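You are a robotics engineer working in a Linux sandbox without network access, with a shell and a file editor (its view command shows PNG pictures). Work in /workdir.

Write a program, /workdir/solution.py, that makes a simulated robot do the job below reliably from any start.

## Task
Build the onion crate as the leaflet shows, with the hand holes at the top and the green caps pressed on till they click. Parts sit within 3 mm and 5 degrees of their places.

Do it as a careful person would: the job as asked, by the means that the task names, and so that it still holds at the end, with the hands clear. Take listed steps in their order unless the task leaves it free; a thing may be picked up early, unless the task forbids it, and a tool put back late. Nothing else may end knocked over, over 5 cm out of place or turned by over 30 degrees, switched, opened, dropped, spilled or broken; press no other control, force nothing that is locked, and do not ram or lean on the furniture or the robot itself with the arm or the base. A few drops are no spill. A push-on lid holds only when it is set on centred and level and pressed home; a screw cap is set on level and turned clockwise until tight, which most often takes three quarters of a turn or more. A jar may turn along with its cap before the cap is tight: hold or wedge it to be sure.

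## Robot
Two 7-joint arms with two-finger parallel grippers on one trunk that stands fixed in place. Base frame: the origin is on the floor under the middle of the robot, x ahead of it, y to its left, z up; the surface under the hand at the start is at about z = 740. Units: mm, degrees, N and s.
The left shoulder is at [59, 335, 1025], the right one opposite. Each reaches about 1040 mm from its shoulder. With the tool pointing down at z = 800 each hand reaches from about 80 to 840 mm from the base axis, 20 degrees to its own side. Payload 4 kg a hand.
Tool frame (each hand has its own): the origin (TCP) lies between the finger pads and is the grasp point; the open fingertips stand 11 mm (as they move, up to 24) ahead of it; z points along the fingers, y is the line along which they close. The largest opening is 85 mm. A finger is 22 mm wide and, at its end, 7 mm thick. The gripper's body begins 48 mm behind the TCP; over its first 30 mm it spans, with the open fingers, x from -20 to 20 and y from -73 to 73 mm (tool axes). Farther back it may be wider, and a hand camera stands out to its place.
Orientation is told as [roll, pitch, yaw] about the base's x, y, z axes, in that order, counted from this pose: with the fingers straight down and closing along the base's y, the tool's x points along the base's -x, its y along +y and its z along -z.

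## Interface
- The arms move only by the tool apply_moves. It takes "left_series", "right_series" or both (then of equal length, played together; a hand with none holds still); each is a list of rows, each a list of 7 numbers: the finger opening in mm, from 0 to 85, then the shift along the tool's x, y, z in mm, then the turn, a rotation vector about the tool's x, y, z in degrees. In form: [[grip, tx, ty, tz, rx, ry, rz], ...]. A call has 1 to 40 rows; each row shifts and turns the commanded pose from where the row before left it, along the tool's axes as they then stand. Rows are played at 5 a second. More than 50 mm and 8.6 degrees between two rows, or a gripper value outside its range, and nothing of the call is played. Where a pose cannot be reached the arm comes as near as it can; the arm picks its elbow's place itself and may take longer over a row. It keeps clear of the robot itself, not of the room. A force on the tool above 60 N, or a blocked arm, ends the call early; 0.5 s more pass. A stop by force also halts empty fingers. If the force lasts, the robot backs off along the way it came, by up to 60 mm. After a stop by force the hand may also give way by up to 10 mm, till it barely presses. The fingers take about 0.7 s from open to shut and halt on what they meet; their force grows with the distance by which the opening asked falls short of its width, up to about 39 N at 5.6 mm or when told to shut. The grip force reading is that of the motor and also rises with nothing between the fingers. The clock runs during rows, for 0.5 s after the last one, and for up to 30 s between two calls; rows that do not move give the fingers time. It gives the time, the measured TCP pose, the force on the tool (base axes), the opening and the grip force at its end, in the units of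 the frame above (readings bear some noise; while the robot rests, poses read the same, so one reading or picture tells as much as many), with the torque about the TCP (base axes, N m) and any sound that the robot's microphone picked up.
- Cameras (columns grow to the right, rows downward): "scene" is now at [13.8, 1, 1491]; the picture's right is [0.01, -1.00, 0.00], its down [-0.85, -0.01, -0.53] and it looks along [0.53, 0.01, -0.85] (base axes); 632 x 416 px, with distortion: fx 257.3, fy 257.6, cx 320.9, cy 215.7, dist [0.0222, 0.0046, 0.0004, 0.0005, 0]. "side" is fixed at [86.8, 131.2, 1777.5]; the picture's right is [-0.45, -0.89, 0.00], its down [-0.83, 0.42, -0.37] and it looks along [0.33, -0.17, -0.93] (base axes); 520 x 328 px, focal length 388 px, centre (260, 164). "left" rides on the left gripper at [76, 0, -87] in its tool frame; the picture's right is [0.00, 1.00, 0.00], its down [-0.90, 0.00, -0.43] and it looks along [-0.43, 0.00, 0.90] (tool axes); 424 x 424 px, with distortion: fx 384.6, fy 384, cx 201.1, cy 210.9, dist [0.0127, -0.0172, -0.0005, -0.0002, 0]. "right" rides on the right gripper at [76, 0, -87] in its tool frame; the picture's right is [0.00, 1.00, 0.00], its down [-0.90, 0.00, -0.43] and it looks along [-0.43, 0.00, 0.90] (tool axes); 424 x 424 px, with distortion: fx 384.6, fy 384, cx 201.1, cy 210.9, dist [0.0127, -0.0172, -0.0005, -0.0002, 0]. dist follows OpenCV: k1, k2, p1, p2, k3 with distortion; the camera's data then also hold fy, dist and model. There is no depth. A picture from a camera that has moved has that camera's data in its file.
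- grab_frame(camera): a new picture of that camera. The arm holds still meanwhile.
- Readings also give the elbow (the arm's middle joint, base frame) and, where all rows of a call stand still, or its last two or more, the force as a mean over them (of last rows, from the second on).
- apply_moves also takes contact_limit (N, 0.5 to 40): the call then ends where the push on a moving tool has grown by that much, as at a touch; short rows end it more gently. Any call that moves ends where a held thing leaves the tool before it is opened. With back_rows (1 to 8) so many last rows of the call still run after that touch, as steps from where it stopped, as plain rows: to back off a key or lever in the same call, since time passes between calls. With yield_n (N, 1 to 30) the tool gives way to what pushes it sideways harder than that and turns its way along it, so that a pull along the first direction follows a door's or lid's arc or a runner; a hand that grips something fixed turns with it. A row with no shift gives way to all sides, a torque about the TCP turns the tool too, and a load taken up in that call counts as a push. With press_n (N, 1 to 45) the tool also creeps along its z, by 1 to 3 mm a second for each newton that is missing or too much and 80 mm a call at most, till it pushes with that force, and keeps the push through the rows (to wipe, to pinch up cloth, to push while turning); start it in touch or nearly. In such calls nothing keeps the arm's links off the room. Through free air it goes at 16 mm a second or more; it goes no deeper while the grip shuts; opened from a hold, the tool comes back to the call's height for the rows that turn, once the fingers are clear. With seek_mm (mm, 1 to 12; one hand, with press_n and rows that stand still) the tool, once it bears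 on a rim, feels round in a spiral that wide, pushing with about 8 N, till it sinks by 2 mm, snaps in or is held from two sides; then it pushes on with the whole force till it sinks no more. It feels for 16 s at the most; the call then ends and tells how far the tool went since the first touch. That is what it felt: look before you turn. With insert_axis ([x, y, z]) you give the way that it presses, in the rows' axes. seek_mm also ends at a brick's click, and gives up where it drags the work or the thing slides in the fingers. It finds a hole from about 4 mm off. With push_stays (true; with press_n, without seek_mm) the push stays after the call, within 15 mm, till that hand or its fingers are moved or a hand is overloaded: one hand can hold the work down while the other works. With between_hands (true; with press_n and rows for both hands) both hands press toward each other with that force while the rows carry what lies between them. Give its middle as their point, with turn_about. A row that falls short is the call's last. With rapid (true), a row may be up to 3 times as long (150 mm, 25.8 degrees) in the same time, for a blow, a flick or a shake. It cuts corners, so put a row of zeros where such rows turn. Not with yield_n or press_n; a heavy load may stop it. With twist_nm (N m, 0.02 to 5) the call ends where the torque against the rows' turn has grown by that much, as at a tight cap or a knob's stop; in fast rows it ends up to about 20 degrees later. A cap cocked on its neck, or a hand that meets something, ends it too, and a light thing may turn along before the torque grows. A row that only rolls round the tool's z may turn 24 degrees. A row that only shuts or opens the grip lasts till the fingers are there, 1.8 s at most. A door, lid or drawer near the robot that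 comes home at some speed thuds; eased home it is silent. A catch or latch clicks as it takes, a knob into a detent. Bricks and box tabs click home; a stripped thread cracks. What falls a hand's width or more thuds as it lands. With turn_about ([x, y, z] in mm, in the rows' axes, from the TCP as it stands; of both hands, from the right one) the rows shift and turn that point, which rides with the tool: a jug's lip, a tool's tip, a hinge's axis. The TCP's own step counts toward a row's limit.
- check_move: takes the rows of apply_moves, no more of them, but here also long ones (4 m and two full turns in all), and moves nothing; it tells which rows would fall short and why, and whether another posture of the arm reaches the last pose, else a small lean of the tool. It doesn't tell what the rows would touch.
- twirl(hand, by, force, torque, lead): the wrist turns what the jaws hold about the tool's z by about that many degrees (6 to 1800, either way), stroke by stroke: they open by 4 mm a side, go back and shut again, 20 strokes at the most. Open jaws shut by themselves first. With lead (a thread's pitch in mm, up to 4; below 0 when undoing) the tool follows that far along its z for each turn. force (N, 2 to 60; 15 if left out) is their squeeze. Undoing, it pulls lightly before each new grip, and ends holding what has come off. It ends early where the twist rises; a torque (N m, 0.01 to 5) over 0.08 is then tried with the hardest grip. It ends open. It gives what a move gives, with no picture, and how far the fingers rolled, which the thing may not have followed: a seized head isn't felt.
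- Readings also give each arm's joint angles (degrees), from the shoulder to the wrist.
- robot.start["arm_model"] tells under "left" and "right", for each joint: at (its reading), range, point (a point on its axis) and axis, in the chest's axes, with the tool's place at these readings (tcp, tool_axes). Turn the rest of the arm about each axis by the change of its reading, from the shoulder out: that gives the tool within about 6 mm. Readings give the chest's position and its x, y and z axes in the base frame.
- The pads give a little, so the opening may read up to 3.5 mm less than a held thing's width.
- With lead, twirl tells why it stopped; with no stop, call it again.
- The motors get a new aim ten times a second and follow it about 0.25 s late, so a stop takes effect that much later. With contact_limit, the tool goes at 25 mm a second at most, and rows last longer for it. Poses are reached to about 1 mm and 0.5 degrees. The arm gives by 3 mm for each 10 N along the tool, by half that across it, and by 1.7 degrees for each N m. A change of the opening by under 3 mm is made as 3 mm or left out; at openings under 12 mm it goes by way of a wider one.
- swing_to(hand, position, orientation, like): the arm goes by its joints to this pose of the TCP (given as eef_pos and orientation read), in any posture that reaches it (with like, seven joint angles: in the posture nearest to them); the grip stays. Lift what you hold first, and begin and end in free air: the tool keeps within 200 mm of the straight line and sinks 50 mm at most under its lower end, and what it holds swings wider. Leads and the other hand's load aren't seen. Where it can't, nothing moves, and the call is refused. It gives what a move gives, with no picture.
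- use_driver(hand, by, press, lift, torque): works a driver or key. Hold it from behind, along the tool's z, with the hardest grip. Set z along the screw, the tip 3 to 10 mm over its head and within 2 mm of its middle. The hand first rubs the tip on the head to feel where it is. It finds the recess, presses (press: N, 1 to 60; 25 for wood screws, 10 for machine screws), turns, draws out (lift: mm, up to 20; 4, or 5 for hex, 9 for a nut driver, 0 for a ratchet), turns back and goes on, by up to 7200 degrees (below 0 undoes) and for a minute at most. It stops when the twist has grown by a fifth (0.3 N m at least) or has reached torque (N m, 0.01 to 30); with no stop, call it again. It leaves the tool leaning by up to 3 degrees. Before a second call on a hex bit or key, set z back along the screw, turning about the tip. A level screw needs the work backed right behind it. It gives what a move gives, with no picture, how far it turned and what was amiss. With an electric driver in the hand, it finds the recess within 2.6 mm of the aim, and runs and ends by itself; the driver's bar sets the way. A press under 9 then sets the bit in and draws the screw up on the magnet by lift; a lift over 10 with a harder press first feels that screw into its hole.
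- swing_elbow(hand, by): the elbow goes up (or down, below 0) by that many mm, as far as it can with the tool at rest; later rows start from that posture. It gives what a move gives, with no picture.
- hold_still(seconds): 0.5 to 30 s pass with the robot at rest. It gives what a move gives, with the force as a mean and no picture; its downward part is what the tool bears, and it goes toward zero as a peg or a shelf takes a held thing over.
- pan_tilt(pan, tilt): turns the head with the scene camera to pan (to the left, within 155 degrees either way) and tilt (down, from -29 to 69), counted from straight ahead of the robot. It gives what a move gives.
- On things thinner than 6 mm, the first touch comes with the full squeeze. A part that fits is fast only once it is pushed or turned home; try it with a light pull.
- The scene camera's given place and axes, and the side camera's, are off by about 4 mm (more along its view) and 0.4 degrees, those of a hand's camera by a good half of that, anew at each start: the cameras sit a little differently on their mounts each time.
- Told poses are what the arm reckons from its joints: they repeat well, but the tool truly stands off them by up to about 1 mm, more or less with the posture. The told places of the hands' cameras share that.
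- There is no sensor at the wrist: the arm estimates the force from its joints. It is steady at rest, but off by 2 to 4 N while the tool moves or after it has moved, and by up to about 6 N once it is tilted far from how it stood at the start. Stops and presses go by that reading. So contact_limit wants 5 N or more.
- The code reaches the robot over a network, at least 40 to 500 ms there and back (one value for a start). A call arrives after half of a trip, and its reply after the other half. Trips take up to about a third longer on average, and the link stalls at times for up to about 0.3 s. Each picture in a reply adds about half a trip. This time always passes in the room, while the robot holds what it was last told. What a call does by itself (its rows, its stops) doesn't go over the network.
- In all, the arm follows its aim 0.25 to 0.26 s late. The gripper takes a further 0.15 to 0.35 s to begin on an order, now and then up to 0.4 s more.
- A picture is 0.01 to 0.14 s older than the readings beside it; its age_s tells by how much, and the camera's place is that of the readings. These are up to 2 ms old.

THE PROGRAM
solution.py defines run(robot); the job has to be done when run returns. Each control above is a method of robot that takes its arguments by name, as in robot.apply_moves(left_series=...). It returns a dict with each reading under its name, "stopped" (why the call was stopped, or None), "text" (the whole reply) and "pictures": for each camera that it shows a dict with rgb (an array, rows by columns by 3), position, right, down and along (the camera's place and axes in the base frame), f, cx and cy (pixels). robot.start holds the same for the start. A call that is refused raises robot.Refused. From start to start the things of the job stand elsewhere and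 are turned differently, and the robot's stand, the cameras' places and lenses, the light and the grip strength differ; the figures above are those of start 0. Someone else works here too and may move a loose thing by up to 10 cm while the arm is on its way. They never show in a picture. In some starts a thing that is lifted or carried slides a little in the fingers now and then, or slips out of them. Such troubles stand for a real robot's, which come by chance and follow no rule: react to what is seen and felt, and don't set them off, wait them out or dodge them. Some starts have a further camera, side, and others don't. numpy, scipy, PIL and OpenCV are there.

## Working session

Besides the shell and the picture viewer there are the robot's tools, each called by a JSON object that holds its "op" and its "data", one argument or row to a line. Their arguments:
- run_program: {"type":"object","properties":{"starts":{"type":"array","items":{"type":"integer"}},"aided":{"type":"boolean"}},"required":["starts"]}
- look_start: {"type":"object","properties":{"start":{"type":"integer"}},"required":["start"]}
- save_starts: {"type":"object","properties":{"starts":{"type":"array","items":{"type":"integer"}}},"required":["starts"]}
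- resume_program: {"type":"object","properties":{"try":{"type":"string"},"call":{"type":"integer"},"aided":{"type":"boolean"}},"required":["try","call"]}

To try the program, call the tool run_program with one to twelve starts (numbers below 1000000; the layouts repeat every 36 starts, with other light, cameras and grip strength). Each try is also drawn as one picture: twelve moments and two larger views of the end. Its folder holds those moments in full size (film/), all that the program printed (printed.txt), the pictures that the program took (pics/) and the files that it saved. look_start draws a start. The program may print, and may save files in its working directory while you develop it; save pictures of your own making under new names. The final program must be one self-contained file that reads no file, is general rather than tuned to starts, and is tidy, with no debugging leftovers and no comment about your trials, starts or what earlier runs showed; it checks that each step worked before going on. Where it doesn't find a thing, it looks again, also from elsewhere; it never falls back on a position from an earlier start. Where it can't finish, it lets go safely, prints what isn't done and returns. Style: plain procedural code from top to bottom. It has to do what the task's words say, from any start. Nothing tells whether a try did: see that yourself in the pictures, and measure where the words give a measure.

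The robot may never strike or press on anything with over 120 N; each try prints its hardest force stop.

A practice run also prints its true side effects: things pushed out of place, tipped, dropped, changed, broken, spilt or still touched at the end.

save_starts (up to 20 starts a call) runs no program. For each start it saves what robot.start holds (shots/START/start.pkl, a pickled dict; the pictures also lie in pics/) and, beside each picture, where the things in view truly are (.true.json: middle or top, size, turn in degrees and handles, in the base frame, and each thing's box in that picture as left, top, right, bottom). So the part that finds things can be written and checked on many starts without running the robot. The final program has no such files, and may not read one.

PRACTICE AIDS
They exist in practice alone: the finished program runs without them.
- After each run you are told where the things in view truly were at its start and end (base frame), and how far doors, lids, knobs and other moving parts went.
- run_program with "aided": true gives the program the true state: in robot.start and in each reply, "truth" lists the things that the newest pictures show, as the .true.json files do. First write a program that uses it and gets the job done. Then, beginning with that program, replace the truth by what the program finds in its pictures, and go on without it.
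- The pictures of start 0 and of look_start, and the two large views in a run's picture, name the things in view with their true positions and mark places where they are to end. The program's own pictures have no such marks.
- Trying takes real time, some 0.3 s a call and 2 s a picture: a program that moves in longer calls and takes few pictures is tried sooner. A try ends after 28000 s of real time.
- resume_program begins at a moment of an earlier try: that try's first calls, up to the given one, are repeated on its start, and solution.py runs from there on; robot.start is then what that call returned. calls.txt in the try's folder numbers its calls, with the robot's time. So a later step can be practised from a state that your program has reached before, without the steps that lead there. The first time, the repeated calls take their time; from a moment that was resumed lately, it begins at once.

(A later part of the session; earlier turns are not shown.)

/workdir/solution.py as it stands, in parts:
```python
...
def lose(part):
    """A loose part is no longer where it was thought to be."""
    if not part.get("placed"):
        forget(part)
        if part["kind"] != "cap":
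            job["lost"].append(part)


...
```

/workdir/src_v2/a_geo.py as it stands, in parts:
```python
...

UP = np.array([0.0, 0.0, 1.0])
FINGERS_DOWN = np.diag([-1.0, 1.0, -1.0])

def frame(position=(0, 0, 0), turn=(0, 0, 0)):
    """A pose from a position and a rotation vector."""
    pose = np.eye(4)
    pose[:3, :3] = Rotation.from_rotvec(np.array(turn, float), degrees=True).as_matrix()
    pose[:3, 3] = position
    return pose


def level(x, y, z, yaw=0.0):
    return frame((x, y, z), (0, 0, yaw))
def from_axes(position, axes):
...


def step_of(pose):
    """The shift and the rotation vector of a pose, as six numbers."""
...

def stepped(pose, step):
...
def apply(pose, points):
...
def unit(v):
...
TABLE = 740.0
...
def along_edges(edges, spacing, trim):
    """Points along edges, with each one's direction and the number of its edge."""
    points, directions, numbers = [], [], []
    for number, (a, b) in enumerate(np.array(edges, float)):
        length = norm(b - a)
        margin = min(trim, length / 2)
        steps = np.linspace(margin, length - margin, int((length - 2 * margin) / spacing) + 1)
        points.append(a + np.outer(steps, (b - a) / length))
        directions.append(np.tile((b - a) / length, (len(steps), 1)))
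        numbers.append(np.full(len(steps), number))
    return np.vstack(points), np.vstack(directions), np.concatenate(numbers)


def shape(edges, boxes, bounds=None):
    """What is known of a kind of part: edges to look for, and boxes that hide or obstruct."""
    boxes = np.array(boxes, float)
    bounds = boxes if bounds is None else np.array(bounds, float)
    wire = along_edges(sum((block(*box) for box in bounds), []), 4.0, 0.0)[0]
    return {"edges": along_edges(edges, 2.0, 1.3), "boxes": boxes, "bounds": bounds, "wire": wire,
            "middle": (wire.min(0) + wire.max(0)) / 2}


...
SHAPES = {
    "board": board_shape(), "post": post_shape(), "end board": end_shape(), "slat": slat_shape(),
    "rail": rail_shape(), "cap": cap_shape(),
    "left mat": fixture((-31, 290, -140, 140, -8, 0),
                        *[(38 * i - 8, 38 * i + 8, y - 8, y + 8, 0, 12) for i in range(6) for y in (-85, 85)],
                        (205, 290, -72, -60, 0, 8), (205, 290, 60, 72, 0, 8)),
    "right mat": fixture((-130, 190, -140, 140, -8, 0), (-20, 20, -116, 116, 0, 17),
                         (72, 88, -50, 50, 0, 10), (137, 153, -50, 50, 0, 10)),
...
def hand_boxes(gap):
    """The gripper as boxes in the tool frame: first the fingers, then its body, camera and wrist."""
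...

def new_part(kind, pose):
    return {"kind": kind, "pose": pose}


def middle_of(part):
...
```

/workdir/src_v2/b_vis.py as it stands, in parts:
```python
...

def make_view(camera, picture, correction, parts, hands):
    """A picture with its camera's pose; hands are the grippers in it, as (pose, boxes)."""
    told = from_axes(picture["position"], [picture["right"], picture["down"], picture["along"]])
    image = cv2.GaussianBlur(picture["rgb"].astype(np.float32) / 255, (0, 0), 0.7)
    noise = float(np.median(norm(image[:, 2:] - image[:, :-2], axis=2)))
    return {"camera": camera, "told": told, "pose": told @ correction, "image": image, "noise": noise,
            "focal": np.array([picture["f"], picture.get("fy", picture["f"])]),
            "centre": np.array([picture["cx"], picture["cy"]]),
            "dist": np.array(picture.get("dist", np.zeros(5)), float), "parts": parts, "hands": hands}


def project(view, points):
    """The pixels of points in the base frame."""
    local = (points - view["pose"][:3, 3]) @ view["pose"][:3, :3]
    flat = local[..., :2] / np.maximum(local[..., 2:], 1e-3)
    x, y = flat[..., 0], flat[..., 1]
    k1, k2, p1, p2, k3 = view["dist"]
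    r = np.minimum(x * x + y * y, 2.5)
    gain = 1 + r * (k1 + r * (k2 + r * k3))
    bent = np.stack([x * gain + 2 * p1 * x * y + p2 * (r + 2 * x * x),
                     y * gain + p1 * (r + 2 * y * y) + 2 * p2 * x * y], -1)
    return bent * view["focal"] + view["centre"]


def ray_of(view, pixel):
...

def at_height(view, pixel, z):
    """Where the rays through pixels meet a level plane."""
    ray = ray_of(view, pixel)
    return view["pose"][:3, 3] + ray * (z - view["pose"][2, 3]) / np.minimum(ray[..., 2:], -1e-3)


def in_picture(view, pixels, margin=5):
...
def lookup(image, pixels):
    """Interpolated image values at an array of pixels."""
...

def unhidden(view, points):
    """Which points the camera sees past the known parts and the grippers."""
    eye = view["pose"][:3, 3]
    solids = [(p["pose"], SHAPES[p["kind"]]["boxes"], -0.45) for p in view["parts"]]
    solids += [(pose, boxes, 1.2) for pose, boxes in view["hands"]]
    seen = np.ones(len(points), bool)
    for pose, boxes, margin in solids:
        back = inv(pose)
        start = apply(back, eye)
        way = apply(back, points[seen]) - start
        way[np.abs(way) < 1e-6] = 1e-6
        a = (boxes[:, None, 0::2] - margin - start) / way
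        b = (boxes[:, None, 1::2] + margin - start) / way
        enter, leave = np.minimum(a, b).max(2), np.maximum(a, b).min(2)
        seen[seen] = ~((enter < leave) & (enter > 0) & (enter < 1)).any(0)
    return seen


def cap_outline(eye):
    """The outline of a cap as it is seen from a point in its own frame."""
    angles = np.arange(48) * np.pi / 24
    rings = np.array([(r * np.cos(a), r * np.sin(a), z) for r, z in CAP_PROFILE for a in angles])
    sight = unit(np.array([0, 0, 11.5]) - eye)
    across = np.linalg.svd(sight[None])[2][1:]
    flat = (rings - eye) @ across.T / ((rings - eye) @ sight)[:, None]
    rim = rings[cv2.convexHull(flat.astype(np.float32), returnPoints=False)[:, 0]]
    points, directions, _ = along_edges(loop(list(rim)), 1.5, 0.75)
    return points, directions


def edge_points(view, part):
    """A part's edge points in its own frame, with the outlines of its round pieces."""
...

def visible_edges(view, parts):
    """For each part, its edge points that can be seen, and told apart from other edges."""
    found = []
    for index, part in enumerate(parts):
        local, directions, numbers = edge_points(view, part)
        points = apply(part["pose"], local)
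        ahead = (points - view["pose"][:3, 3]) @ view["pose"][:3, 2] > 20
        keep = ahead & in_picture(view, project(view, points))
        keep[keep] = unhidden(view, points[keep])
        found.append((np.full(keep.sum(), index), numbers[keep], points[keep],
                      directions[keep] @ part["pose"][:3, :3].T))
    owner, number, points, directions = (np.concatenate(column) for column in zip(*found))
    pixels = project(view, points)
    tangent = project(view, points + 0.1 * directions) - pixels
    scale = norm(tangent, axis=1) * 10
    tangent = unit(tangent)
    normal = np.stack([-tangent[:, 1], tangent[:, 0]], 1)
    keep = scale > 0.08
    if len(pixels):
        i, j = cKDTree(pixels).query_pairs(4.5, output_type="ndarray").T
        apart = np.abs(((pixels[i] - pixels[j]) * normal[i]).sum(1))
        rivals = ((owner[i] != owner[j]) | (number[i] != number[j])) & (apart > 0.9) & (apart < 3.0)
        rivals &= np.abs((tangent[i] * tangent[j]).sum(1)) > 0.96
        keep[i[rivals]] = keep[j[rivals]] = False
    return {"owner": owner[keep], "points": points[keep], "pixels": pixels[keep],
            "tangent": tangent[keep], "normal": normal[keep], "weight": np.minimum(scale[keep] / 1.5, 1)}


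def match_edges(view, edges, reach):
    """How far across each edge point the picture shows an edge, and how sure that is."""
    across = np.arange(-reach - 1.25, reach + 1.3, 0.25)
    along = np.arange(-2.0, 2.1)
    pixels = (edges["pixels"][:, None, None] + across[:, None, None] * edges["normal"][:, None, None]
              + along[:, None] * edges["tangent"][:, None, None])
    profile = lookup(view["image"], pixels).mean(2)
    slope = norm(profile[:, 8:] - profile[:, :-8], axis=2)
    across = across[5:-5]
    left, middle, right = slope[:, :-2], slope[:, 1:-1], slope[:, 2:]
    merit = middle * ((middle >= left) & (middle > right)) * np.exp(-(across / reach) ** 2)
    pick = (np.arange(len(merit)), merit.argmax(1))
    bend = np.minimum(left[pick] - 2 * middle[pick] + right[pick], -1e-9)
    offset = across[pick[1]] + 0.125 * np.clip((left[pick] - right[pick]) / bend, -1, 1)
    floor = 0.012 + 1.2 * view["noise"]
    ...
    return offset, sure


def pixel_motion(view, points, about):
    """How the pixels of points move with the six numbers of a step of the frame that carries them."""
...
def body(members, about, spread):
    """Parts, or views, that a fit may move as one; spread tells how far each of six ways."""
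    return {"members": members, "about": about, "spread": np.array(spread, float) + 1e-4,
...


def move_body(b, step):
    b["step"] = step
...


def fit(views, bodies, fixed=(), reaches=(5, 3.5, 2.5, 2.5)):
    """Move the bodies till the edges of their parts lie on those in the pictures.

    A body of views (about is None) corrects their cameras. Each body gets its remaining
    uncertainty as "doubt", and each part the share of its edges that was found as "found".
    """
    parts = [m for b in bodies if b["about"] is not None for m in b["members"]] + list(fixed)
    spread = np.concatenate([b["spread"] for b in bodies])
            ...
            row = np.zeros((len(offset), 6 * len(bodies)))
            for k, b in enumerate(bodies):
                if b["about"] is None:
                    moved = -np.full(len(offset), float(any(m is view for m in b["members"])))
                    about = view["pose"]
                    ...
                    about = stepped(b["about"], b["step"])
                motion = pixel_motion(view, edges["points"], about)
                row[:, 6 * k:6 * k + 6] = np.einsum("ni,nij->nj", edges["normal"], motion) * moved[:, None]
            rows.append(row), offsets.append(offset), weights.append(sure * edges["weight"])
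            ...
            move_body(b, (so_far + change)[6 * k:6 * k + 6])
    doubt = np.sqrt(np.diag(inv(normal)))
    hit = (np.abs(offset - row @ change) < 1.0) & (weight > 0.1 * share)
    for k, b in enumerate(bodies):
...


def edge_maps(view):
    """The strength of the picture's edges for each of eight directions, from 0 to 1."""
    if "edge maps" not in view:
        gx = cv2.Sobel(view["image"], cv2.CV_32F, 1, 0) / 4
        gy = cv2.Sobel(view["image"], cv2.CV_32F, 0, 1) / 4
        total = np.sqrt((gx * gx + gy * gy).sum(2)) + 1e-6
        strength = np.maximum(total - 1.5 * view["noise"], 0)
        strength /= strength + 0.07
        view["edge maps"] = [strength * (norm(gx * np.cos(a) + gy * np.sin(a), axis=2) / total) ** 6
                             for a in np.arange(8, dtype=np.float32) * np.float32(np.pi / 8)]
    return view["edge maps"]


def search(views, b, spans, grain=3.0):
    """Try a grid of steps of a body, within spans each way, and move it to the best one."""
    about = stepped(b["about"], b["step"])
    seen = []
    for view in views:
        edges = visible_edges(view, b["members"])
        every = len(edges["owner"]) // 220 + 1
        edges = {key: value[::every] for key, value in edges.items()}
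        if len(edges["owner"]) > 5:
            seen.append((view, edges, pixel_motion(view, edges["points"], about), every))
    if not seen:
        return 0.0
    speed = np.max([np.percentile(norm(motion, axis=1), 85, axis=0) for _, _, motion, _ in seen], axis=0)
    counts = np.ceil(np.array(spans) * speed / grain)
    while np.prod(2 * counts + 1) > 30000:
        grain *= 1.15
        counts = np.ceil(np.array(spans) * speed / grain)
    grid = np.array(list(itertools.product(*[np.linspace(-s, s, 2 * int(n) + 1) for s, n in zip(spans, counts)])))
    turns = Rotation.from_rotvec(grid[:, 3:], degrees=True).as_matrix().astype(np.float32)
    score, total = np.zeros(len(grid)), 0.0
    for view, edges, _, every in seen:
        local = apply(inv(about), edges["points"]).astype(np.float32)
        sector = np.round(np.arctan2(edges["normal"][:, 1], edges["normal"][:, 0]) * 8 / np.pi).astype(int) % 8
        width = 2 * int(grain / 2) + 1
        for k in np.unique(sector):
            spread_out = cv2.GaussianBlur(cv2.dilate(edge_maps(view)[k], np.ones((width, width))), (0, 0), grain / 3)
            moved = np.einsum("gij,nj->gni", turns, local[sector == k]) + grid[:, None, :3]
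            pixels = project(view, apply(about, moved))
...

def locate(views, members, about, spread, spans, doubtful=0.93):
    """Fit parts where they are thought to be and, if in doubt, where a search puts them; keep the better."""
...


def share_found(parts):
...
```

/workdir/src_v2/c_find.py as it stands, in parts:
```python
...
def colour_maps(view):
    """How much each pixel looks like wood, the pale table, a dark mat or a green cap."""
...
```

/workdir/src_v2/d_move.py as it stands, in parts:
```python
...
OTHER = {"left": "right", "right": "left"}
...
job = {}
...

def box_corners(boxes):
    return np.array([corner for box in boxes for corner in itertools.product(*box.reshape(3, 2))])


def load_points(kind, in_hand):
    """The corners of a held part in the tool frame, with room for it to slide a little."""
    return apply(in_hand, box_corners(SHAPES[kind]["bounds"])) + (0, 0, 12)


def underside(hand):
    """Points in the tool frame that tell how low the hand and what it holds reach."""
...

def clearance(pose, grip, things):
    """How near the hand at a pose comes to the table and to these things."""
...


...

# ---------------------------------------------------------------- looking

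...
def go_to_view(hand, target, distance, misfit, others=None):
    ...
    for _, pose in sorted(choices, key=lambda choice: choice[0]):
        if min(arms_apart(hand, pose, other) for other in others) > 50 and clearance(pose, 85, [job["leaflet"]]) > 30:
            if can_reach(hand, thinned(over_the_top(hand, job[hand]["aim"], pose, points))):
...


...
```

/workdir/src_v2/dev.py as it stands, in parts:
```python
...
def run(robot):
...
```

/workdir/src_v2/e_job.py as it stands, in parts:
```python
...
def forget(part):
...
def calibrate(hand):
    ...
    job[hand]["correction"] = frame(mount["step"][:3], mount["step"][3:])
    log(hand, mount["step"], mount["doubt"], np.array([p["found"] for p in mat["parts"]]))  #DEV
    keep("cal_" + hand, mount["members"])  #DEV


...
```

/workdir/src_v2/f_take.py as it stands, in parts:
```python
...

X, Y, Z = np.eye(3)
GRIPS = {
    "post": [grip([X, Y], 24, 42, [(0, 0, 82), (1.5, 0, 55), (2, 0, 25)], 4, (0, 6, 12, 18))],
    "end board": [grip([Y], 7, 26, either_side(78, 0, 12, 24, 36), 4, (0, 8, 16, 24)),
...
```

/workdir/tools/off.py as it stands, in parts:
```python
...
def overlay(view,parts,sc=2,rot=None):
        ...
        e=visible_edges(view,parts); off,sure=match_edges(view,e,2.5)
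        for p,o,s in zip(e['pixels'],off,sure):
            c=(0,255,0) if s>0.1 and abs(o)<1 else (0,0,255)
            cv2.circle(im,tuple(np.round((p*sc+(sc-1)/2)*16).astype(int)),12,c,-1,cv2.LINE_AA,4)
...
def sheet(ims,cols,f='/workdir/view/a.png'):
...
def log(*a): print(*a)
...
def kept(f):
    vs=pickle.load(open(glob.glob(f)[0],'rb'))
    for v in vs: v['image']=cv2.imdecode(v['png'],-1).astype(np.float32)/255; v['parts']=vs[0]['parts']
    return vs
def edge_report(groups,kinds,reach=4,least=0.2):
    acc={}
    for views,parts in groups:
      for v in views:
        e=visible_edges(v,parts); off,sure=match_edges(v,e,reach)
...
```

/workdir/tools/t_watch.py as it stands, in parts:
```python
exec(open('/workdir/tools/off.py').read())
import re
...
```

```bash
cd /workdir; python3 - <<'E'
import re
p='src/a_geo.py'; s=open(p).read()
s=s.replace('''    pose[:3, :3] = Rotation.from_rotvec(np.array(turn, float), degrees=True).as_matrix()
    pose[:3, 3] = position
    return pose


def level(''','''    pose[:3, :3] = cv2.Rodrigues(np.radians(turn, dtype=float))[0]
    pose[:3, 3] = position
    return pose


def frames(steps):
    """Many poses at once, each from a shift and a rotation vector."""
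    poses = np.tile(np.eye(4), (len(steps), 1, 1))
    poses[:, :3, :3] = Rotation.from_rotvec(steps[:, 3:], degrees=True).as_matrix()
    poses[:, :3, 3] = steps[:, :3]
    return poses


def level(''')
s=s.replace('''UP = np.array([0.0, 0.0, 1.0])
''','''X, Y, Z = np.eye(3)
UP = Z
''')
s=s.replace('''def new_part(kind, pose):''','''def box_corners(boxes):
    return boxes[:, list(itertools.product((0, 1), (2, 3), (4, 5)))].reshape(-1, 3)


def distance_to_boxes(points, boxes):
    outside = np.maximum(boxes[:, 0::2, None] - points.T, points.T - boxes[:, 1::2, None])
    return np.sqrt((np.maximum(outside, 0) ** 2).sum(1).min(initial=1e6))


def new_part(kind, pose):''')
open(p,'w').write(s)

p='src/f_take.py'; s=open(p).read()
s=s.replace('X, Y, Z = np.eye(3)\n','')
open(p,'w').write(s)

p='src/b_vis.py'; s=open(p).read()
a=s.index('def make_view'); b=s.index('def at_height')
s=s[:a]+'''def make_view(camera, picture, correction, parts, hands):
    """A picture, freed of distortion, with its camera's pose; hands are the grippers in it, as (pose, boxes)."""
    told = from_axes(picture["position"], [picture["right"], picture["down"], picture["along"]])
    lens = np.array([[picture["f"], 0, picture["cx"]], [0, picture.get("fy", picture["f"]), picture["cy"]], [0, 0, 1]])
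    maps = cv2.initUndistortRectifyMap(lens, np.array(picture.get("dist", np.zeros(5)), float), None, lens,
                                       picture["rgb"].shape[1::-1], cv2.CV_32FC1)
    image = cv2.GaussianBlur(picture["rgb"].astype(np.float32) / 255, (0, 0), 0.7)
    image = cv2.remap(image, *maps, cv2.INTER_CUBIC, borderMode=cv2.BORDER_REPLICATE)
    noise = float(np.median(norm(image[:, 2:] - image[:, :-2], axis=2)))
    return {"camera": camera, "told": told, "pose": told @ correction, "lens": lens, "image": image, "noise": noise,
            "parts": parts, "hands": hands}


def project(view, points):
    """The pixels of points in the base frame."""
    local = (points - view["pose"][:3, 3]) @ (view["pose"][:3, :3] @ view["lens"].T)
    return local[..., :2] / np.maximum(local[..., 2:], 1e-3)


def ray_of(view, pixels):
    return unit(np.insert(np.asarray(pixels, float), 2, 1, axis=-1) @ (view["pose"][:3, :3] @ inv(view["lens"])).T)


'''+s[b:]
a=s.index('def unhidden'); b=s.index('def cap_outline')
s=s[:a]+'''def crosses(low, high, pace):
    """Which lines of sight pass through a box, given its corners from the eye and one over each line's run."""
    a, b = low[..., None] * pace, high[..., None] * pace
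    enter, leave = np.minimum(a, b).max(-2), np.maximum(a, b).min(-2)
    return (enter < leave) & (leave > 0) & (enter < 1)


def unhidden(view, points):
    """Which points the camera sees past the known parts and the grippers."""
    eye = view["pose"][:3, 3]
    solids = [(pose, boxes, 1.2) for pose, boxes in view["hands"]]
    solids += [(p["pose"], SHAPES[p["kind"]]["boxes"], -0.45) for p in view["parts"]]
    runs, seen = np.ascontiguousarray((points - eye).T), np.ones(len(points), bool)
    for pose, boxes, margin in solids:
        start, pace = (eye - pose[:3, 3]) @ pose[:3, :3], 1 / (pose[:3, :3].T @ runs + 1e-9)
        low, high = boxes[:, 0::2] - margin - start, boxes[:, 1::2] + margin - start
        near = np.flatnonzero(seen & crosses(low.min(0), high.max(0), pace))
        seen[near] = ~crosses(low, high, pace[:, near]).any(0)
    return seen


'''+s[b:]
a=s.index('def visible_edges'); b=s.index('    pixels = project(view, points)\n    tangent')
s=s[:a]+'''def visible_edges(view, parts):
    """For each part, its edge points that can be seen, and told apart from other edges."""
    columns = []
    for index, part in enumerate(parts):
        local, directions, numbers = edge_points(view, part)
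        columns.append((np.full(len(local), index), numbers, apply(part["pose"], local), directions @ part["pose"][:3, :3].T))
    owner, number, points, directions = (np.concatenate(column) for column in zip(*columns))
    keep = in_picture(view, project(view, points))
    keep[keep] = unhidden(view, points[keep])
    owner, number, points, directions = owner[keep], number[keep], points[keep], directions[keep]
'''+s[b:]
s=s.replace('''    return {"owner": owner[keep], "points": points[keep], "pixels": pixels[keep],
''','''    return {"owner": owner[keep], "points": points[keep], "directions": directions[keep], "pixels": pixels[keep],
''')
s=s.replace('''    pixels = (edges["pixels"][:, None, None] + across[:, None, None] * edges["normal"][:, None, None]
              + along[:, None] * edges["tangent"][:, None, None])
    profile = lookup(view["image"], pixels).mean(2)
    slope = norm(profile[:, 8:] - profile[:, :-8], axis=2)
''','''    line = (edges["pixels"][:, None] + across[:, None] * edges["normal"][:, None]).astype(np.float32)
    profile = sum(lookup(view["image"], line + np.float32(along * edges["tangent"][:, None])) for along in range(-2, 3)) / 5
    slope = np.sqrt((profile[:, 8:] - profile[:, :-8]) ** 2 @ np.ones(3, np.float32))
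''').replace('''    along = np.arange(-2.0, 2.1)
''','')
s=s.replace('''    A body of views (about is None) corrects their cameras. Each body gets its remaining
    uncertainty as "doubt", and each part the share of its edges that was found as "found".
    """
    parts = [m for b in bodies if b["about"] is not None for m in b["members"]] + list(fixed)''','''    A body of views corrects their cameras. Each part gets how much of its edges should show as
    "shown", and the share of that which was found as "found".
    """
    parts = [m for b in bodies for m in b["members"] if "kind" in m] + list(fixed)''')
a=s.index('                if b["about"] is None:\n                    moved'); b=s.index('                motion = pixel_motion(view, edges["points"], about)')
s=s[:a]+'''                moved = np.array([is_among(part, b["members"]) - is_among(view, b["members"]) for part in parts])
                about = view["pose"] if b["about"] is None else stepped(b["about"], b["step"])
'''+s[b:]
s=s.replace('motion) * moved[:, None]','motion) * moved[edges["owner"], None]')
s=s.replace('''    doubt = np.sqrt(np.diag(inv(normal)))
''','').replace('''    for k, b in enumerate(bodies):
        b["doubt"] = doubt[6 * k:6 * k + 6]
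''','')
s=s.replace('''    """Parts, or views, that a fit may move as one; spread tells how far each of six ways."""''','''    """Parts or views that a fit may move as one about a frame, or each in its own if that is None.
    Spread tells how far they may go each of the six ways."""''')
s=s.replace('''def move_body(b, step):''','''def is_among(thing, things):
    return any(other is thing for other in things)


def move_body(b, step):''')
a=s.index('def edge_maps'); b=s.index('def locate(')
s=s[:a]+'''def edge_maps(view):
    """The strength of the picture's edges for each of eight directions, from 0 to 1."""
    if "edge maps" not in view:
        gx = cv2.Sobel(view["image"], cv2.CV_32F, 1, 0) / 4
        gy = cv2.Sobel(view["image"], cv2.CV_32F, 0, 1) / 4
        xx, xy, yy = (product @ np.ones(3, np.float32) for product in (gx * gx, gx * gy, gy * gy))
        strength = np.maximum(np.sqrt(xx + yy) - 1.5 * view["noise"], 0)
        strength /= strength + 0.07
        angles = np.arange(8, dtype=np.float32)[:, None, None] * np.float32(np.pi / 8)
        share = (xx * np.cos(angles) ** 2 + xy * np.sin(2 * angles) + yy * np.sin(angles) ** 2) / (xx + yy + 1e-9)
        view["edge maps"] = strength * share * share * share
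    return view["edge maps"]


def sector_of(run_x, run_y):
    """Which of the eight edge maps shows an edge that runs this way in the picture."""
    return (np.arctan2(run_x, -run_y) * np.float32(8 / np.pi) + 8.5).astype(int) % 8


def widened(maps, grain):
    """Edge maps that forgive a miss of about half a grain, in pixels, and are empty at the border."""
    width = 2 * int(grain / 2) + 1
    maps = np.array([cv2.GaussianBlur(cv2.dilate(m, np.ones((width, width))), (0, 0), grain / 3) for m in maps])
    maps[:, [0, -1]] = maps[:, :, [0, -1]] = 0
    return maps


def support(view, maps, poses, points, directions, weights):
    """For each of many poses, how well the edge maps bear out edge points that are given in its frame."""
    cameras = np.float32(view["lens"] @ (inv(view["pose"]) @ poses)[:, :3])
    points, directions = np.float32(np.c_[points, np.ones(len(points))].T), np.float32(directions.T)
    scores = []
    for chunk in np.array_split(cameras, len(cameras) // 200 + 1):
        (x, y, z), (dx, dy, dz) = (chunk @ points).swapaxes(0, 1), (chunk[:, :, :3] @ directions).swapaxes(0, 1)
        x, y = x / np.maximum(z, 1), y / np.maximum(z, 1)
        column, row = np.clip(x + 0.5, 0, maps.shape[2] - 1).astype(int), np.clip(y + 0.5, 0, maps.shape[1] - 1).astype(int)
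        scores.append(maps[sector_of(dx - x * dz, dy - y * dz), row, column] @ np.float32(weights))
    return np.concatenate(scores)


def best_step(views, parts, about, spans, grain):
    """Of a grid of steps about a frame, within spans each way, the one that lays the parts' edges best."""
    seen = [(view, visible_edges(view, parts)) for view in views]
    seen = [(view, edges) for view, edges in seen if len(edges["owner"]) > 5]
    if not seen:
        return np.zeros(6)
    speeds = [np.percentile(norm(pixel_motion(view, edges["points"], about), axis=1), 85, axis=0) for view, edges in seen]
    sweep = np.array(spans) * np.max(speeds, axis=0)
    while np.prod(2 * np.ceil(sweep / grain) + 1) > 30000:
        grain *= 1.15
    grid = np.array(list(itertools.product(*[np.linspace(-span, span, 2 * int(count) + 1)
                                             for span, count in zip(spans, np.ceil(sweep / grain))])))
    poses, score = about @ frames(grid) @ inv(about), 0
    for view, edges in seen:
        every = len(edges["owner"]) * len(grid) // 5000000 + 1
        score += every * support(view, widened(edge_maps(view), grain), poses,
                                 *(edges[key][::every] for key in ("points", "directions", "weight")))
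    return grid[np.argmax(score * (1 - 0.04 * norm(grid / (np.array(spans) + 1e-6), axis=1)))]


def search(views, b, spans, grain=3.0):
    """Move a body of parts by the step that lays its edges best."""
    step = best_step(views, b["members"], stepped(b["about"], b["step"]), spans, grain)
    move_body(b, step_of(stepped(stepped(np.eye(4), b["step"]), step)))


'''+s[b:]
open(p,'w').write(s)

p='src/d_move.py'; s=open(p).read()
s=s.replace('''def box_corners(boxes):
    return np.array([corner for box in boxes for corner in itertools.product(*box.reshape(3, 2))])


''','')
a=s.index('def clearance'); b=s.index('# ---------------------------------------------------------------- looking')
s=s[:a]+'''def clearance(pose, grip, things, enough=10.0):
    """How near the hand at a pose comes to the table and to these things, up to a distance that is enough."""
    boxes, back = hand_boxes(grip), inv(pose)
    corners = box_corners(boxes)
    low, high = corners.min(0) - enough, corners.max(0) + enough
    room = min(apply(pose, corners)[:, 2].min() - TABLE, enough)
    for thing in things:
        form, place = SHAPES[thing["kind"]], back @ thing["pose"]
        outline = apply(place, form["outline"])
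        if room > 0 and (outline.max(0) > low).all() and (outline.min(0) < high).all():
            wire = apply(place, form["wire"])
            room = min(room, distance_to_boxes(wire[((wire > low) & (wire < high)).all(1)], boxes),
                       distance_to_boxes((corners - place[:3, 3]) @ place[:3, :3], form["boxes"]))
    return room


'''+s[b:]
s=s.replace('clearance(pose, 85, [job["leaflet"]]) > 30','clearance(pose, 85, [job["leaflet"]], 31) > 30')
open(p,'w').write(s)

p='src/a_geo.py'; s=open(p).read()
s=s.replace('''            "middle": (wire.min(0) + wire.max(0)) / 2}''','''            "middle": (wire.min(0) + wire.max(0)) / 2,
            "outline": np.array(list(itertools.product(*zip(wire.min(0), wire.max(0)))))}''')
open(p,'w').write(s)

p='src/e_job.py'; s=open(p).read()
s=s.replace('mount["doubt"], ','')
open(p,'w').write(s)

p='tools/off.py'; s=open(p).read()
s=s.replace('''v['parts']=vs[0]['parts']
''','''v['parts']=vs[0]['parts']
    for v in vs:
        if 'lens' not in v:
            K=v['lens']=np.array([[v['focal'][0],0,v['centre'][0]],[0,v['focal'][1],v['centre'][1]],[0,0,1.]])
            v['image']=cv2.remap(v['image'],*cv2.initUndistortRectifyMap(K,v['dist'],None,K,v['image'].shape[1::-1],cv2.CV_32FC1),cv2.INTER_CUBIC,borderMode=cv2.BORDER_REPLICATE)
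''')
s=s[:s.index('def edge_report')]
open(p,'w').write(s)
E
cat > tools/t_crate.py <<'E'
exec(open('/workdir/tools/off.py').read())
import time
rng=np.random.default_rng(0)
def old(views,P,about):
    c=body(P,about,(3,3,0,0,0,1)); w=body([views[1]],None,(0.7,0.7,0.7,0.1,0.1,0.1)); fit(views,[c,w],reaches=(7,5,3.5,2.5))
def new(views,P,about):
    c=body(P,about,(3,3,0,0,0,1)); mid=about@frame(UP*50); w=body([views[1]],mid,(1.5,1.5,0.7,0.15,0.15,0.2))
    search(views[:1],c,(5,5,0,0,0,1),2)
    move_body(w,-best_step(views[1:],P,mid,(7,7,0,0,0,0),2))
    fit(views,[c,w],reaches=(3,2.5,2.5))
T={}; R=[]
for s in (0,2,3,4,5,7,8,9,10):
    cal={}
    for h in OTHER:
        v=kept(f'runs/014_start{s}/k*cal_{h}.pkl')[0]; cal[h]=inv(v['told'])@v['pose']
    fs=sorted(glob.glob(f'runs/014_start{s}/k*held*.pkl'))
    for f in (fs if s==7 else fs[::5]):
        vs=kept(f); P=[p for p in vs[0]['parts'] if p['kind']=='board' or p.get('placed')]
        start=[p['pose'] for p in P]; w0=vs[1]['pose']; b0=P[0]['pose']
        kick=b0@frame((*rng.normal(0,1.5,2),0),(0,0,rng.normal(0,0.3)))@inv(b0); out=[]
        for fn in (old,new):
            for p,q in zip(P,start): p['pose']=kick@q
            vs[1]['pose']=vs[1]['told']@cal[vs[1]['camera']]
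            t=time.time(); fn(vs,P,P[0]['pose']); T.setdefault(fn.__name__,[]).append(time.time()-t)
            out+=[share_found(P), norm((P[0]['pose']-b0)[:3,3]), norm(apply(vs[1]['pose']@inv(w0),b0[:3,3])-P[0]['pose'][:3,3])]
        R.append(out)
        if abs(out[0]-out[3])>0.03 or max(out[1:3]+out[4:])>0.8: print(f[9:],np.array(out))
print({k:np.mean(v) for k,v in T.items()},len(R),np.mean(R,0))
E
python3 tools/t_crate.py
```

```text
start2/k064_held_slat.pkl [0.79 1.57 0.05 0.81 0.23 0.02]
start3/k012_held_post.pkl [0.93 0.07 0.09 0.89 0.25 0.14]
start3/k021_held_post.pkl [0.93 0.16 0.2  0.97 0.14 0.39]
start3/k037_held_slat.pkl [0.56 0.62 5.93 0.83 0.05 0.13]
start3/k087_held_cap.pkl [0.62 1.14 0.35 0.67 2.22 0.06]
start4/k012_held_post.pkl [0.81 5.43 1.38 0.95 0.24 0.42]
start5/k060_held_slat.pkl [0.79 0.1  0.11 0.72 6.25 0.13]
start7/k016_held_post.pkl [0.83 0.09 0.3  0.94 0.09 7.04]
start7/k017_held_post.pkl [0.81 0.05 6.43 0.94 0.13 0.06]
start7/k018_held_post.pkl [0.92 0.18 6.63 0.93 0.07 6.74]
start7/k019_held_post.pkl [0.93 0.24 6.76 0.93 0.13 6.86]
start7/k020_held_post.pkl [0.81 0.28 0.35 0.94 0.14 6.81]
start7/k021_held_post.pkl [0.74 1.45 8.18 0.93 0.2  6.99]
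start7/k022_held_post.pkl [0.93 0.17 7.   0.93 0.1  7.07]
start7/k023_held_post.pkl [0.79 0.19 6.43 0.92 0.01 0.04]
start7/k024_held_post.pkl [0.81 0.17 0.28 0.95 0.03 6.84]
start7/k025_held_post.pkl [0.85 0.41 6.77 0.84 0.17 6.91]
start7/k026_held_post.pkl [0.93 0.6  6.76 0.93 0.14 6.87]
start7/k027_held_post.pkl [0.82 0.08 0.21 0.93 0.07 7.04]
start7/k028_held_post.pkl [0.9  0.53 6.77 0.9  0.39 6.83]
start7/k029_held_post.pkl [0.69 0.34 8.03 0.88 0.31 6.87]
start7/k030_held_post.pkl [0.81 0.27 0.31 0.94 0.09 6.74]
start7/k031_held_post.pkl [0.93 0.24 6.89 0.93 0.14 6.99]
start7/k032_held_post.pkl [0.71 4.58 1.64 0.92 0.11 6.72]
start7/k033_held_post.pkl [0.92 0.27 6.68 0.93 0.13 6.79]
start7/k034_held_post.pkl [0.8  0.09 0.3  0.92 0.11 6.75]
start7/k036_held_post.pkl [0.83 0.16 0.36 0.94 0.18 6.85]
start7/k037_held_post.pkl [0.91 0.07 6.49 0.91 0.12 6.61]
start7/k038_held_post.pkl [0.91 0.16 6.67 0.91 0.07 6.79]
start7/k039_held_post.pkl [0.79 0.27 0.39 0.91 0.09 6.72]
start7/k040_held_post.pkl [0.74 0.39 7.89 0.91 0.1  6.66]
start7/k041_held_post.pkl [0.7  2.93 8.02 0.91 0.08 6.65]
start8/k051_held_slat.pkl [0.77 1.72 0.11 0.75 6.97 0.02]
start8/k061_held_slat.pkl [0.57 5.96 4.13 0.79 0.01 0.02]
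start9/k063_held_slat.pkl [0.57 6.7  7.98 0.76 0.09 0.11]
start9/k109_held_cap.pkl [0.85 0.85 0.24 0.87 0.19 0.15]
{'old': np.float64(0.13840770721435547), 'new': np.float64(0.1672140154345282)} 116 [0.85 0.4  1.31 0.88 0.24 1.46]
```

```bash
cd /workdir; python3 - <<'E'
p='src/b_vis.py'; s=open(p).read()
s=s.replace('''    """For each part, its edge points that can be seen, and told apart from other edges."""''','''    """The parts' edge points that can be seen. Those that can't be told from other edges get no weight."""''')
a=s.index('    return {"owner": owner[keep]'); b=s.index('def match_edges')
s=s[:a]+'''    return {"owner": owner, "points": points, "directions": directions, "pixels": pixels,
            "tangent": tangent, "normal": normal, "weight": np.minimum(scale / 1.5, 1) * keep}


'''+s[b:]
open(p,'w').write(s)
p='src/a_geo.py'; s=open(p).read()
s=s.replace('''    return {"edges": along_edges(edges, 2.0, 1.3), "boxes": boxes, "bounds": bounds, "wire": wire,
''','''    return {"edges": along_edges(edges, 2.0, 1.3), "boxes": boxes, "bounds": bounds, "wire": wire,
            "long edges": [edge for edge in np.array(edges, float) if norm(edge[1] - edge[0]) > 60],
''')
open(p,'w').write(s)
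p='tools/off.py'; s=open(p).read()
s=s.replace("for p,o,s in zip(e['pixels'],off,sure):\n","for p,o,s,w in zip(e['pixels'],off,sure,e['weight']):\n            if not w: continue\n")
open(p,'w').write(s)
E
cat > src/i_lost.py <<'E'
# ---------------------------------------------------------------- finding what is lost

def lose(part):
    """A loose part is no longer where it was thought to be."""
    if not part.get("placed"):
        forget(part)
        if part["kind"] != "cap":
            job["lost"].append(part)


def unexplained(view):
    """Edge maps of the edges of wood in a picture that don't belong to any known part."""
    edges = visible_edges(view, view["parts"])
    column, row = np.round(edges["pixels"]).astype(int).T
    known = np.zeros(edge_maps(view).shape, np.float32)
    for slant in (-1, 0, 1):
        known[(sector_of(*edges["tangent"].T) + slant) % 8, row, column] = 1
    known = np.array([cv2.dilate(layer, np.ones((5, 5))) for layer in known])
    return edge_maps(view) * (1 - known) * cv2.dilate(np.float32(colour_maps(view)["wood"]), np.ones((5, 5)))


def line_frames(starts, ends):
    """Frames at the middles of lines, with their x axes along them."""
    poses = np.tile(np.eye(4), (len(starts), 1, 1))
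    along = unit(ends - starts)
    across = unit(np.cross(along, (0.31, 0.57, 0.76)))
    poses[:, :3] = np.stack([along, across, np.cross(along, across), (starts + ends) / 2], 2)
    return poses


def strange_lines(views, maps):
    """The straight unexplained edges in space, as their two ends, the clearest first."""
    heights = np.arange(TABLE, TABLE + 160, 2.0)
    steps = np.linspace(-0.5, 0.5, 20)
    lines = []
    for view, own in zip(views, maps):
        channels = [np.uint8(np.clip(view["image"][..., k] * 255, 0, 255)) for k in (0, 2)]
        segments = np.vstack([cv2.createLineSegmentDetector().detect(channel)[0].reshape(-1, 2, 2) for channel in channels])
        runs = segments[:, 1] - segments[:, 0]
        column, row = np.moveaxis(np.round(segments.mean(1)[:, None] + 0.9 * steps[:, None] * runs[:, None]).astype(int), 2, 0)
        strength = own[sector_of(*runs.T)[:, None], row.clip(0, own.shape[1] - 1), column.clip(0, own.shape[2] - 1)].mean(1)
        for a, b in segments[np.argsort(-norm(runs, axis=1) * (strength - 0.15))[:14]]:
            starts, ends = np.array([at_height(view, pixel, heights[:, None]) for pixel in (a, b)])
            starts, ends = np.repeat(starts, len(heights), 0), np.tile(ends, (len(heights), 1))
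            poses = line_frames(starts, ends)
            poses[:, :3, 0] = ends - starts
            score = sum(support(other, layers, poses, np.outer(steps, X), np.tile(X, (20, 1)), np.full(20, 0.05))
                        for other, layers in zip(views, maps))
            best = score.argmax()
            lines.append((score[best] ** 2 * norm(b - a), starts[best], ends[best]))
    distinct = []
    for _, start, end in sorted(lines, key=lambda line: -line[0]):
        if all(norm(np.cross([start - a, end - a], unit(b - a)), axis=1).max() > 3 for a, b in distinct):
            distinct.append((start, end))
    return distinct[:10]


def poses_along(views, maps, kind, start, end):
    """For each long edge of a part laid along a line, its best pose, as (score, pose)."""
    form = SHAPES[kind]
    points, directions, _ = (column[::len(column) // 90 + 1] for column in form["edges"])
    line = line_frames(start[None], end[None])[0]
    for a, b in form["long edges"] + [edge[::-1] for edge in form["long edges"]]:
        own = inv(line_frames(a[None], b[None])[0])
        play = abs(norm(b - a) - norm(end - start)) / 2 + 4
        width = norm(apply(own, form["outline"])[:, 1:], axis=1).max()
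        grid = np.array([(slide, 0, 0, turn, 0, 0) for slide in np.arange(-play, play + 2, 4.0)
                         for turn in np.arange(0, 360, 230 / width)])
        poses = line @ frames(grid) @ own
        poses = poses[(poses[:, 2] @ np.c_[form["outline"], np.ones(8)].T).min(1) > TABLE - 8]
        if len(poses):
            score = sum(support(view, layers, poses, points, directions, np.ones(len(points))) for view, layers in zip(views, maps))
            yield score.max(), poses[score.argmax()]


def is_inside(part, things):
    """Whether a part would reach deep into the table or into one of these things."""
    wire = apply(part["pose"], SHAPES[part["kind"]]["wire"])
    cores = [(thing["pose"], SHAPES[thing["kind"]]["boxes"] + (2.9, -2.9) * 3) for thing in things]
    return wire[:, 2].min() < TABLE - 3 or any(distance_to_boxes(apply(inv(pose), wire), boxes) == 0 for pose, boxes in cores)


def evidence(views, maps, part):
    """By how much more of a part's edges the pictures show than they lack, counting no known edge."""
    total = 0
    for view, layers in zip(views, maps):
        edges = visible_edges(view, [part])
        offset, sure = match_edges(view, edges, 2.5)
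        hit = (np.abs(offset) < 1) & (sure > 0.1)
        column, row = np.round(edges["pixels"]).astype(int).T
        total += edges["weight"] @ np.where(hit, np.minimum(layers[sector_of(*edges["tangent"].T), row, column] / 0.2, 1), -0.7)
    return total


def find_stray(views, kind):
    """A part of this kind that the pictures show and that isn't known yet, however it lies; or None."""
    maps = [widened(unexplained(view), 3.5) for view in views]
    guesses = [guess for line in strange_lines(views, maps) for guess in poses_along(views, maps, kind, *line)]
    outline, tried, results = SHAPES[kind]["outline"], [], []
    for _, pose in sorted(guesses, key=lambda guess: -guess[0]):
        if len(tried) < 30 and all(norm(apply(pose - other, outline), axis=1).max() > 4 for other in tried):
            tried.append(pose)
            part = new_part(kind, pose)
            seen = [dict(view, parts=view["parts"] + [part]) for view in views]
            fit(seen, [body([part], pose @ frame(SHAPES[kind]["middle"]), (4, 4, 4, 4, 4, 4))], reaches=(4, 3, 2.5))
            if not is_inside(part, views[0]["parts"]):
                results.append((evidence(seen, maps, part), part))
    for score, part in sorted(results, key=lambda result: -result[0])[:6]:  #DEV
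        log("   stray", kind, score, part["found"], int(part["shown"]), middle_of(part), part["pose"][:3, 0], part["pose"][:3, 2])  #DEV
    score, part = max(results, key=lambda result: result[0], default=(0, None))
    return part if score > 40 else None
E
cat > tools/t_stray.py <<'E'
exec(open('/workdir/tools/off.py').read())
import time
ims=[]
for f in sys.argv[1:]:
    vs=[v for v in kept(f) if v['camera']!='scene']; P=vs[0]['parts']; kind=f.split('lost_')[1][:-4].replace('_',' ')
    known=[p for p in P if p['kind'] not in('leaflet','cap','left mat','right mat')]
    for v in vs:
        mid=frame(apply(P[0]['pose'],UP*50)); w=body([v],mid,(1.5,1.5,0.7,0.15,0.15,0.2))
        move_body(w,-best_step([v],known,mid,(7,7,0,0,0,0),2)); fit([v],[w],known,reaches=(3,2.5))
    t=time.time(); p=find_stray(vs,kind); print(f,time.time()-t)
    for v in vs:
        u=unexplained(v).max(0); ims.append(cv2.cvtColor(np.uint8(u[::-1,::-1].clip(0,1)*255),cv2.COLOR_GRAY2BGR))
    if p: P.append(p)
    ims+=[overlay(v,[p] if p else [],1) for v in vs]
sheet(ims,2*len(vs))
E
python3 tools/t_stray.py runs/014_start{1,4,7}/k*lost*.pkl
```

```text
   stray end board 238.697410844282 0.9416164288273405 271 [623.05 -54.85 744.02] [ 0.01  1.   -0.02] [-1.    0.01 -0.  ]
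   stray end board 238.53499981262968 0.9410596254692364 270 [623.06 -54.85 744.01] [ 0.01  1.   -0.01] [-1.    0.01 -0.  ]
   stray end board 238.53441632587524 0.9413370417818904 270 [623.06 -54.85 744.  ] [-0.01 -1.    0.01] [-1.    0.01 -0.  ]
   stray end board 237.83873872523526 0.9395214295364607 270 [623.06 -54.85 744.02] [-0.01 -1.    0.01] [-1.    0.01 -0.  ]
   stray end board 237.4204688206678 0.9365181381861791 271 [623.05 -54.85 744.07] [-0.01 -1.    0.02] [-1.    0.01 -0.  ]
   stray end board 235.61255358930032 0.9435638090398945 270 [623.06 -54.85 744.03] [ 0.01  1.   -0.02] [-1.    0.01 -0.  ]
runs/014_start1/k030_lost_end_board.pkl 4.602926254272461
   stray post 394.201762077491 0.8842038583755147 496 [640.4  -91.26 751.72] [ 0.96  0.29 -0.03] [ 0.29 -0.96 -0.02]
   stray post 363.4775609948795 0.8578924236382007 481 [638.83 -86.18 751.87] [ 0.04 -0.01  1.  ] [-0.29  0.96  0.02]
   stray post 349.87095066081713 0.841481966656535 482 [640.31 -92.37 755.83] [ 0.96  0.28 -0.03] [ 0.28 -0.96  0.07]
   stray post 340.9631518377222 0.8433149165494075 469 [638.8  -87.19 755.11] [0.01 0.08 1.  ] [-0.28  0.96 -0.07]
   stray post 332.30970852681577 0.8210178444840772 482 [638.89 -86.6  755.23] [ 0.05 -0.08  1.  ] [-0.29  0.95  0.09]
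   stray post 274.2528156034375 0.8181625399021475 402 [640.37 -91.51 751.74] [ 0.03 -0.    1.  ] [ 0.29 -0.96 -0.01]
runs/014_start4/k026_lost_post.pkl 3.794210195541382
runs/014_start7/k043_lost_post.pkl 3.6986100673675537
```

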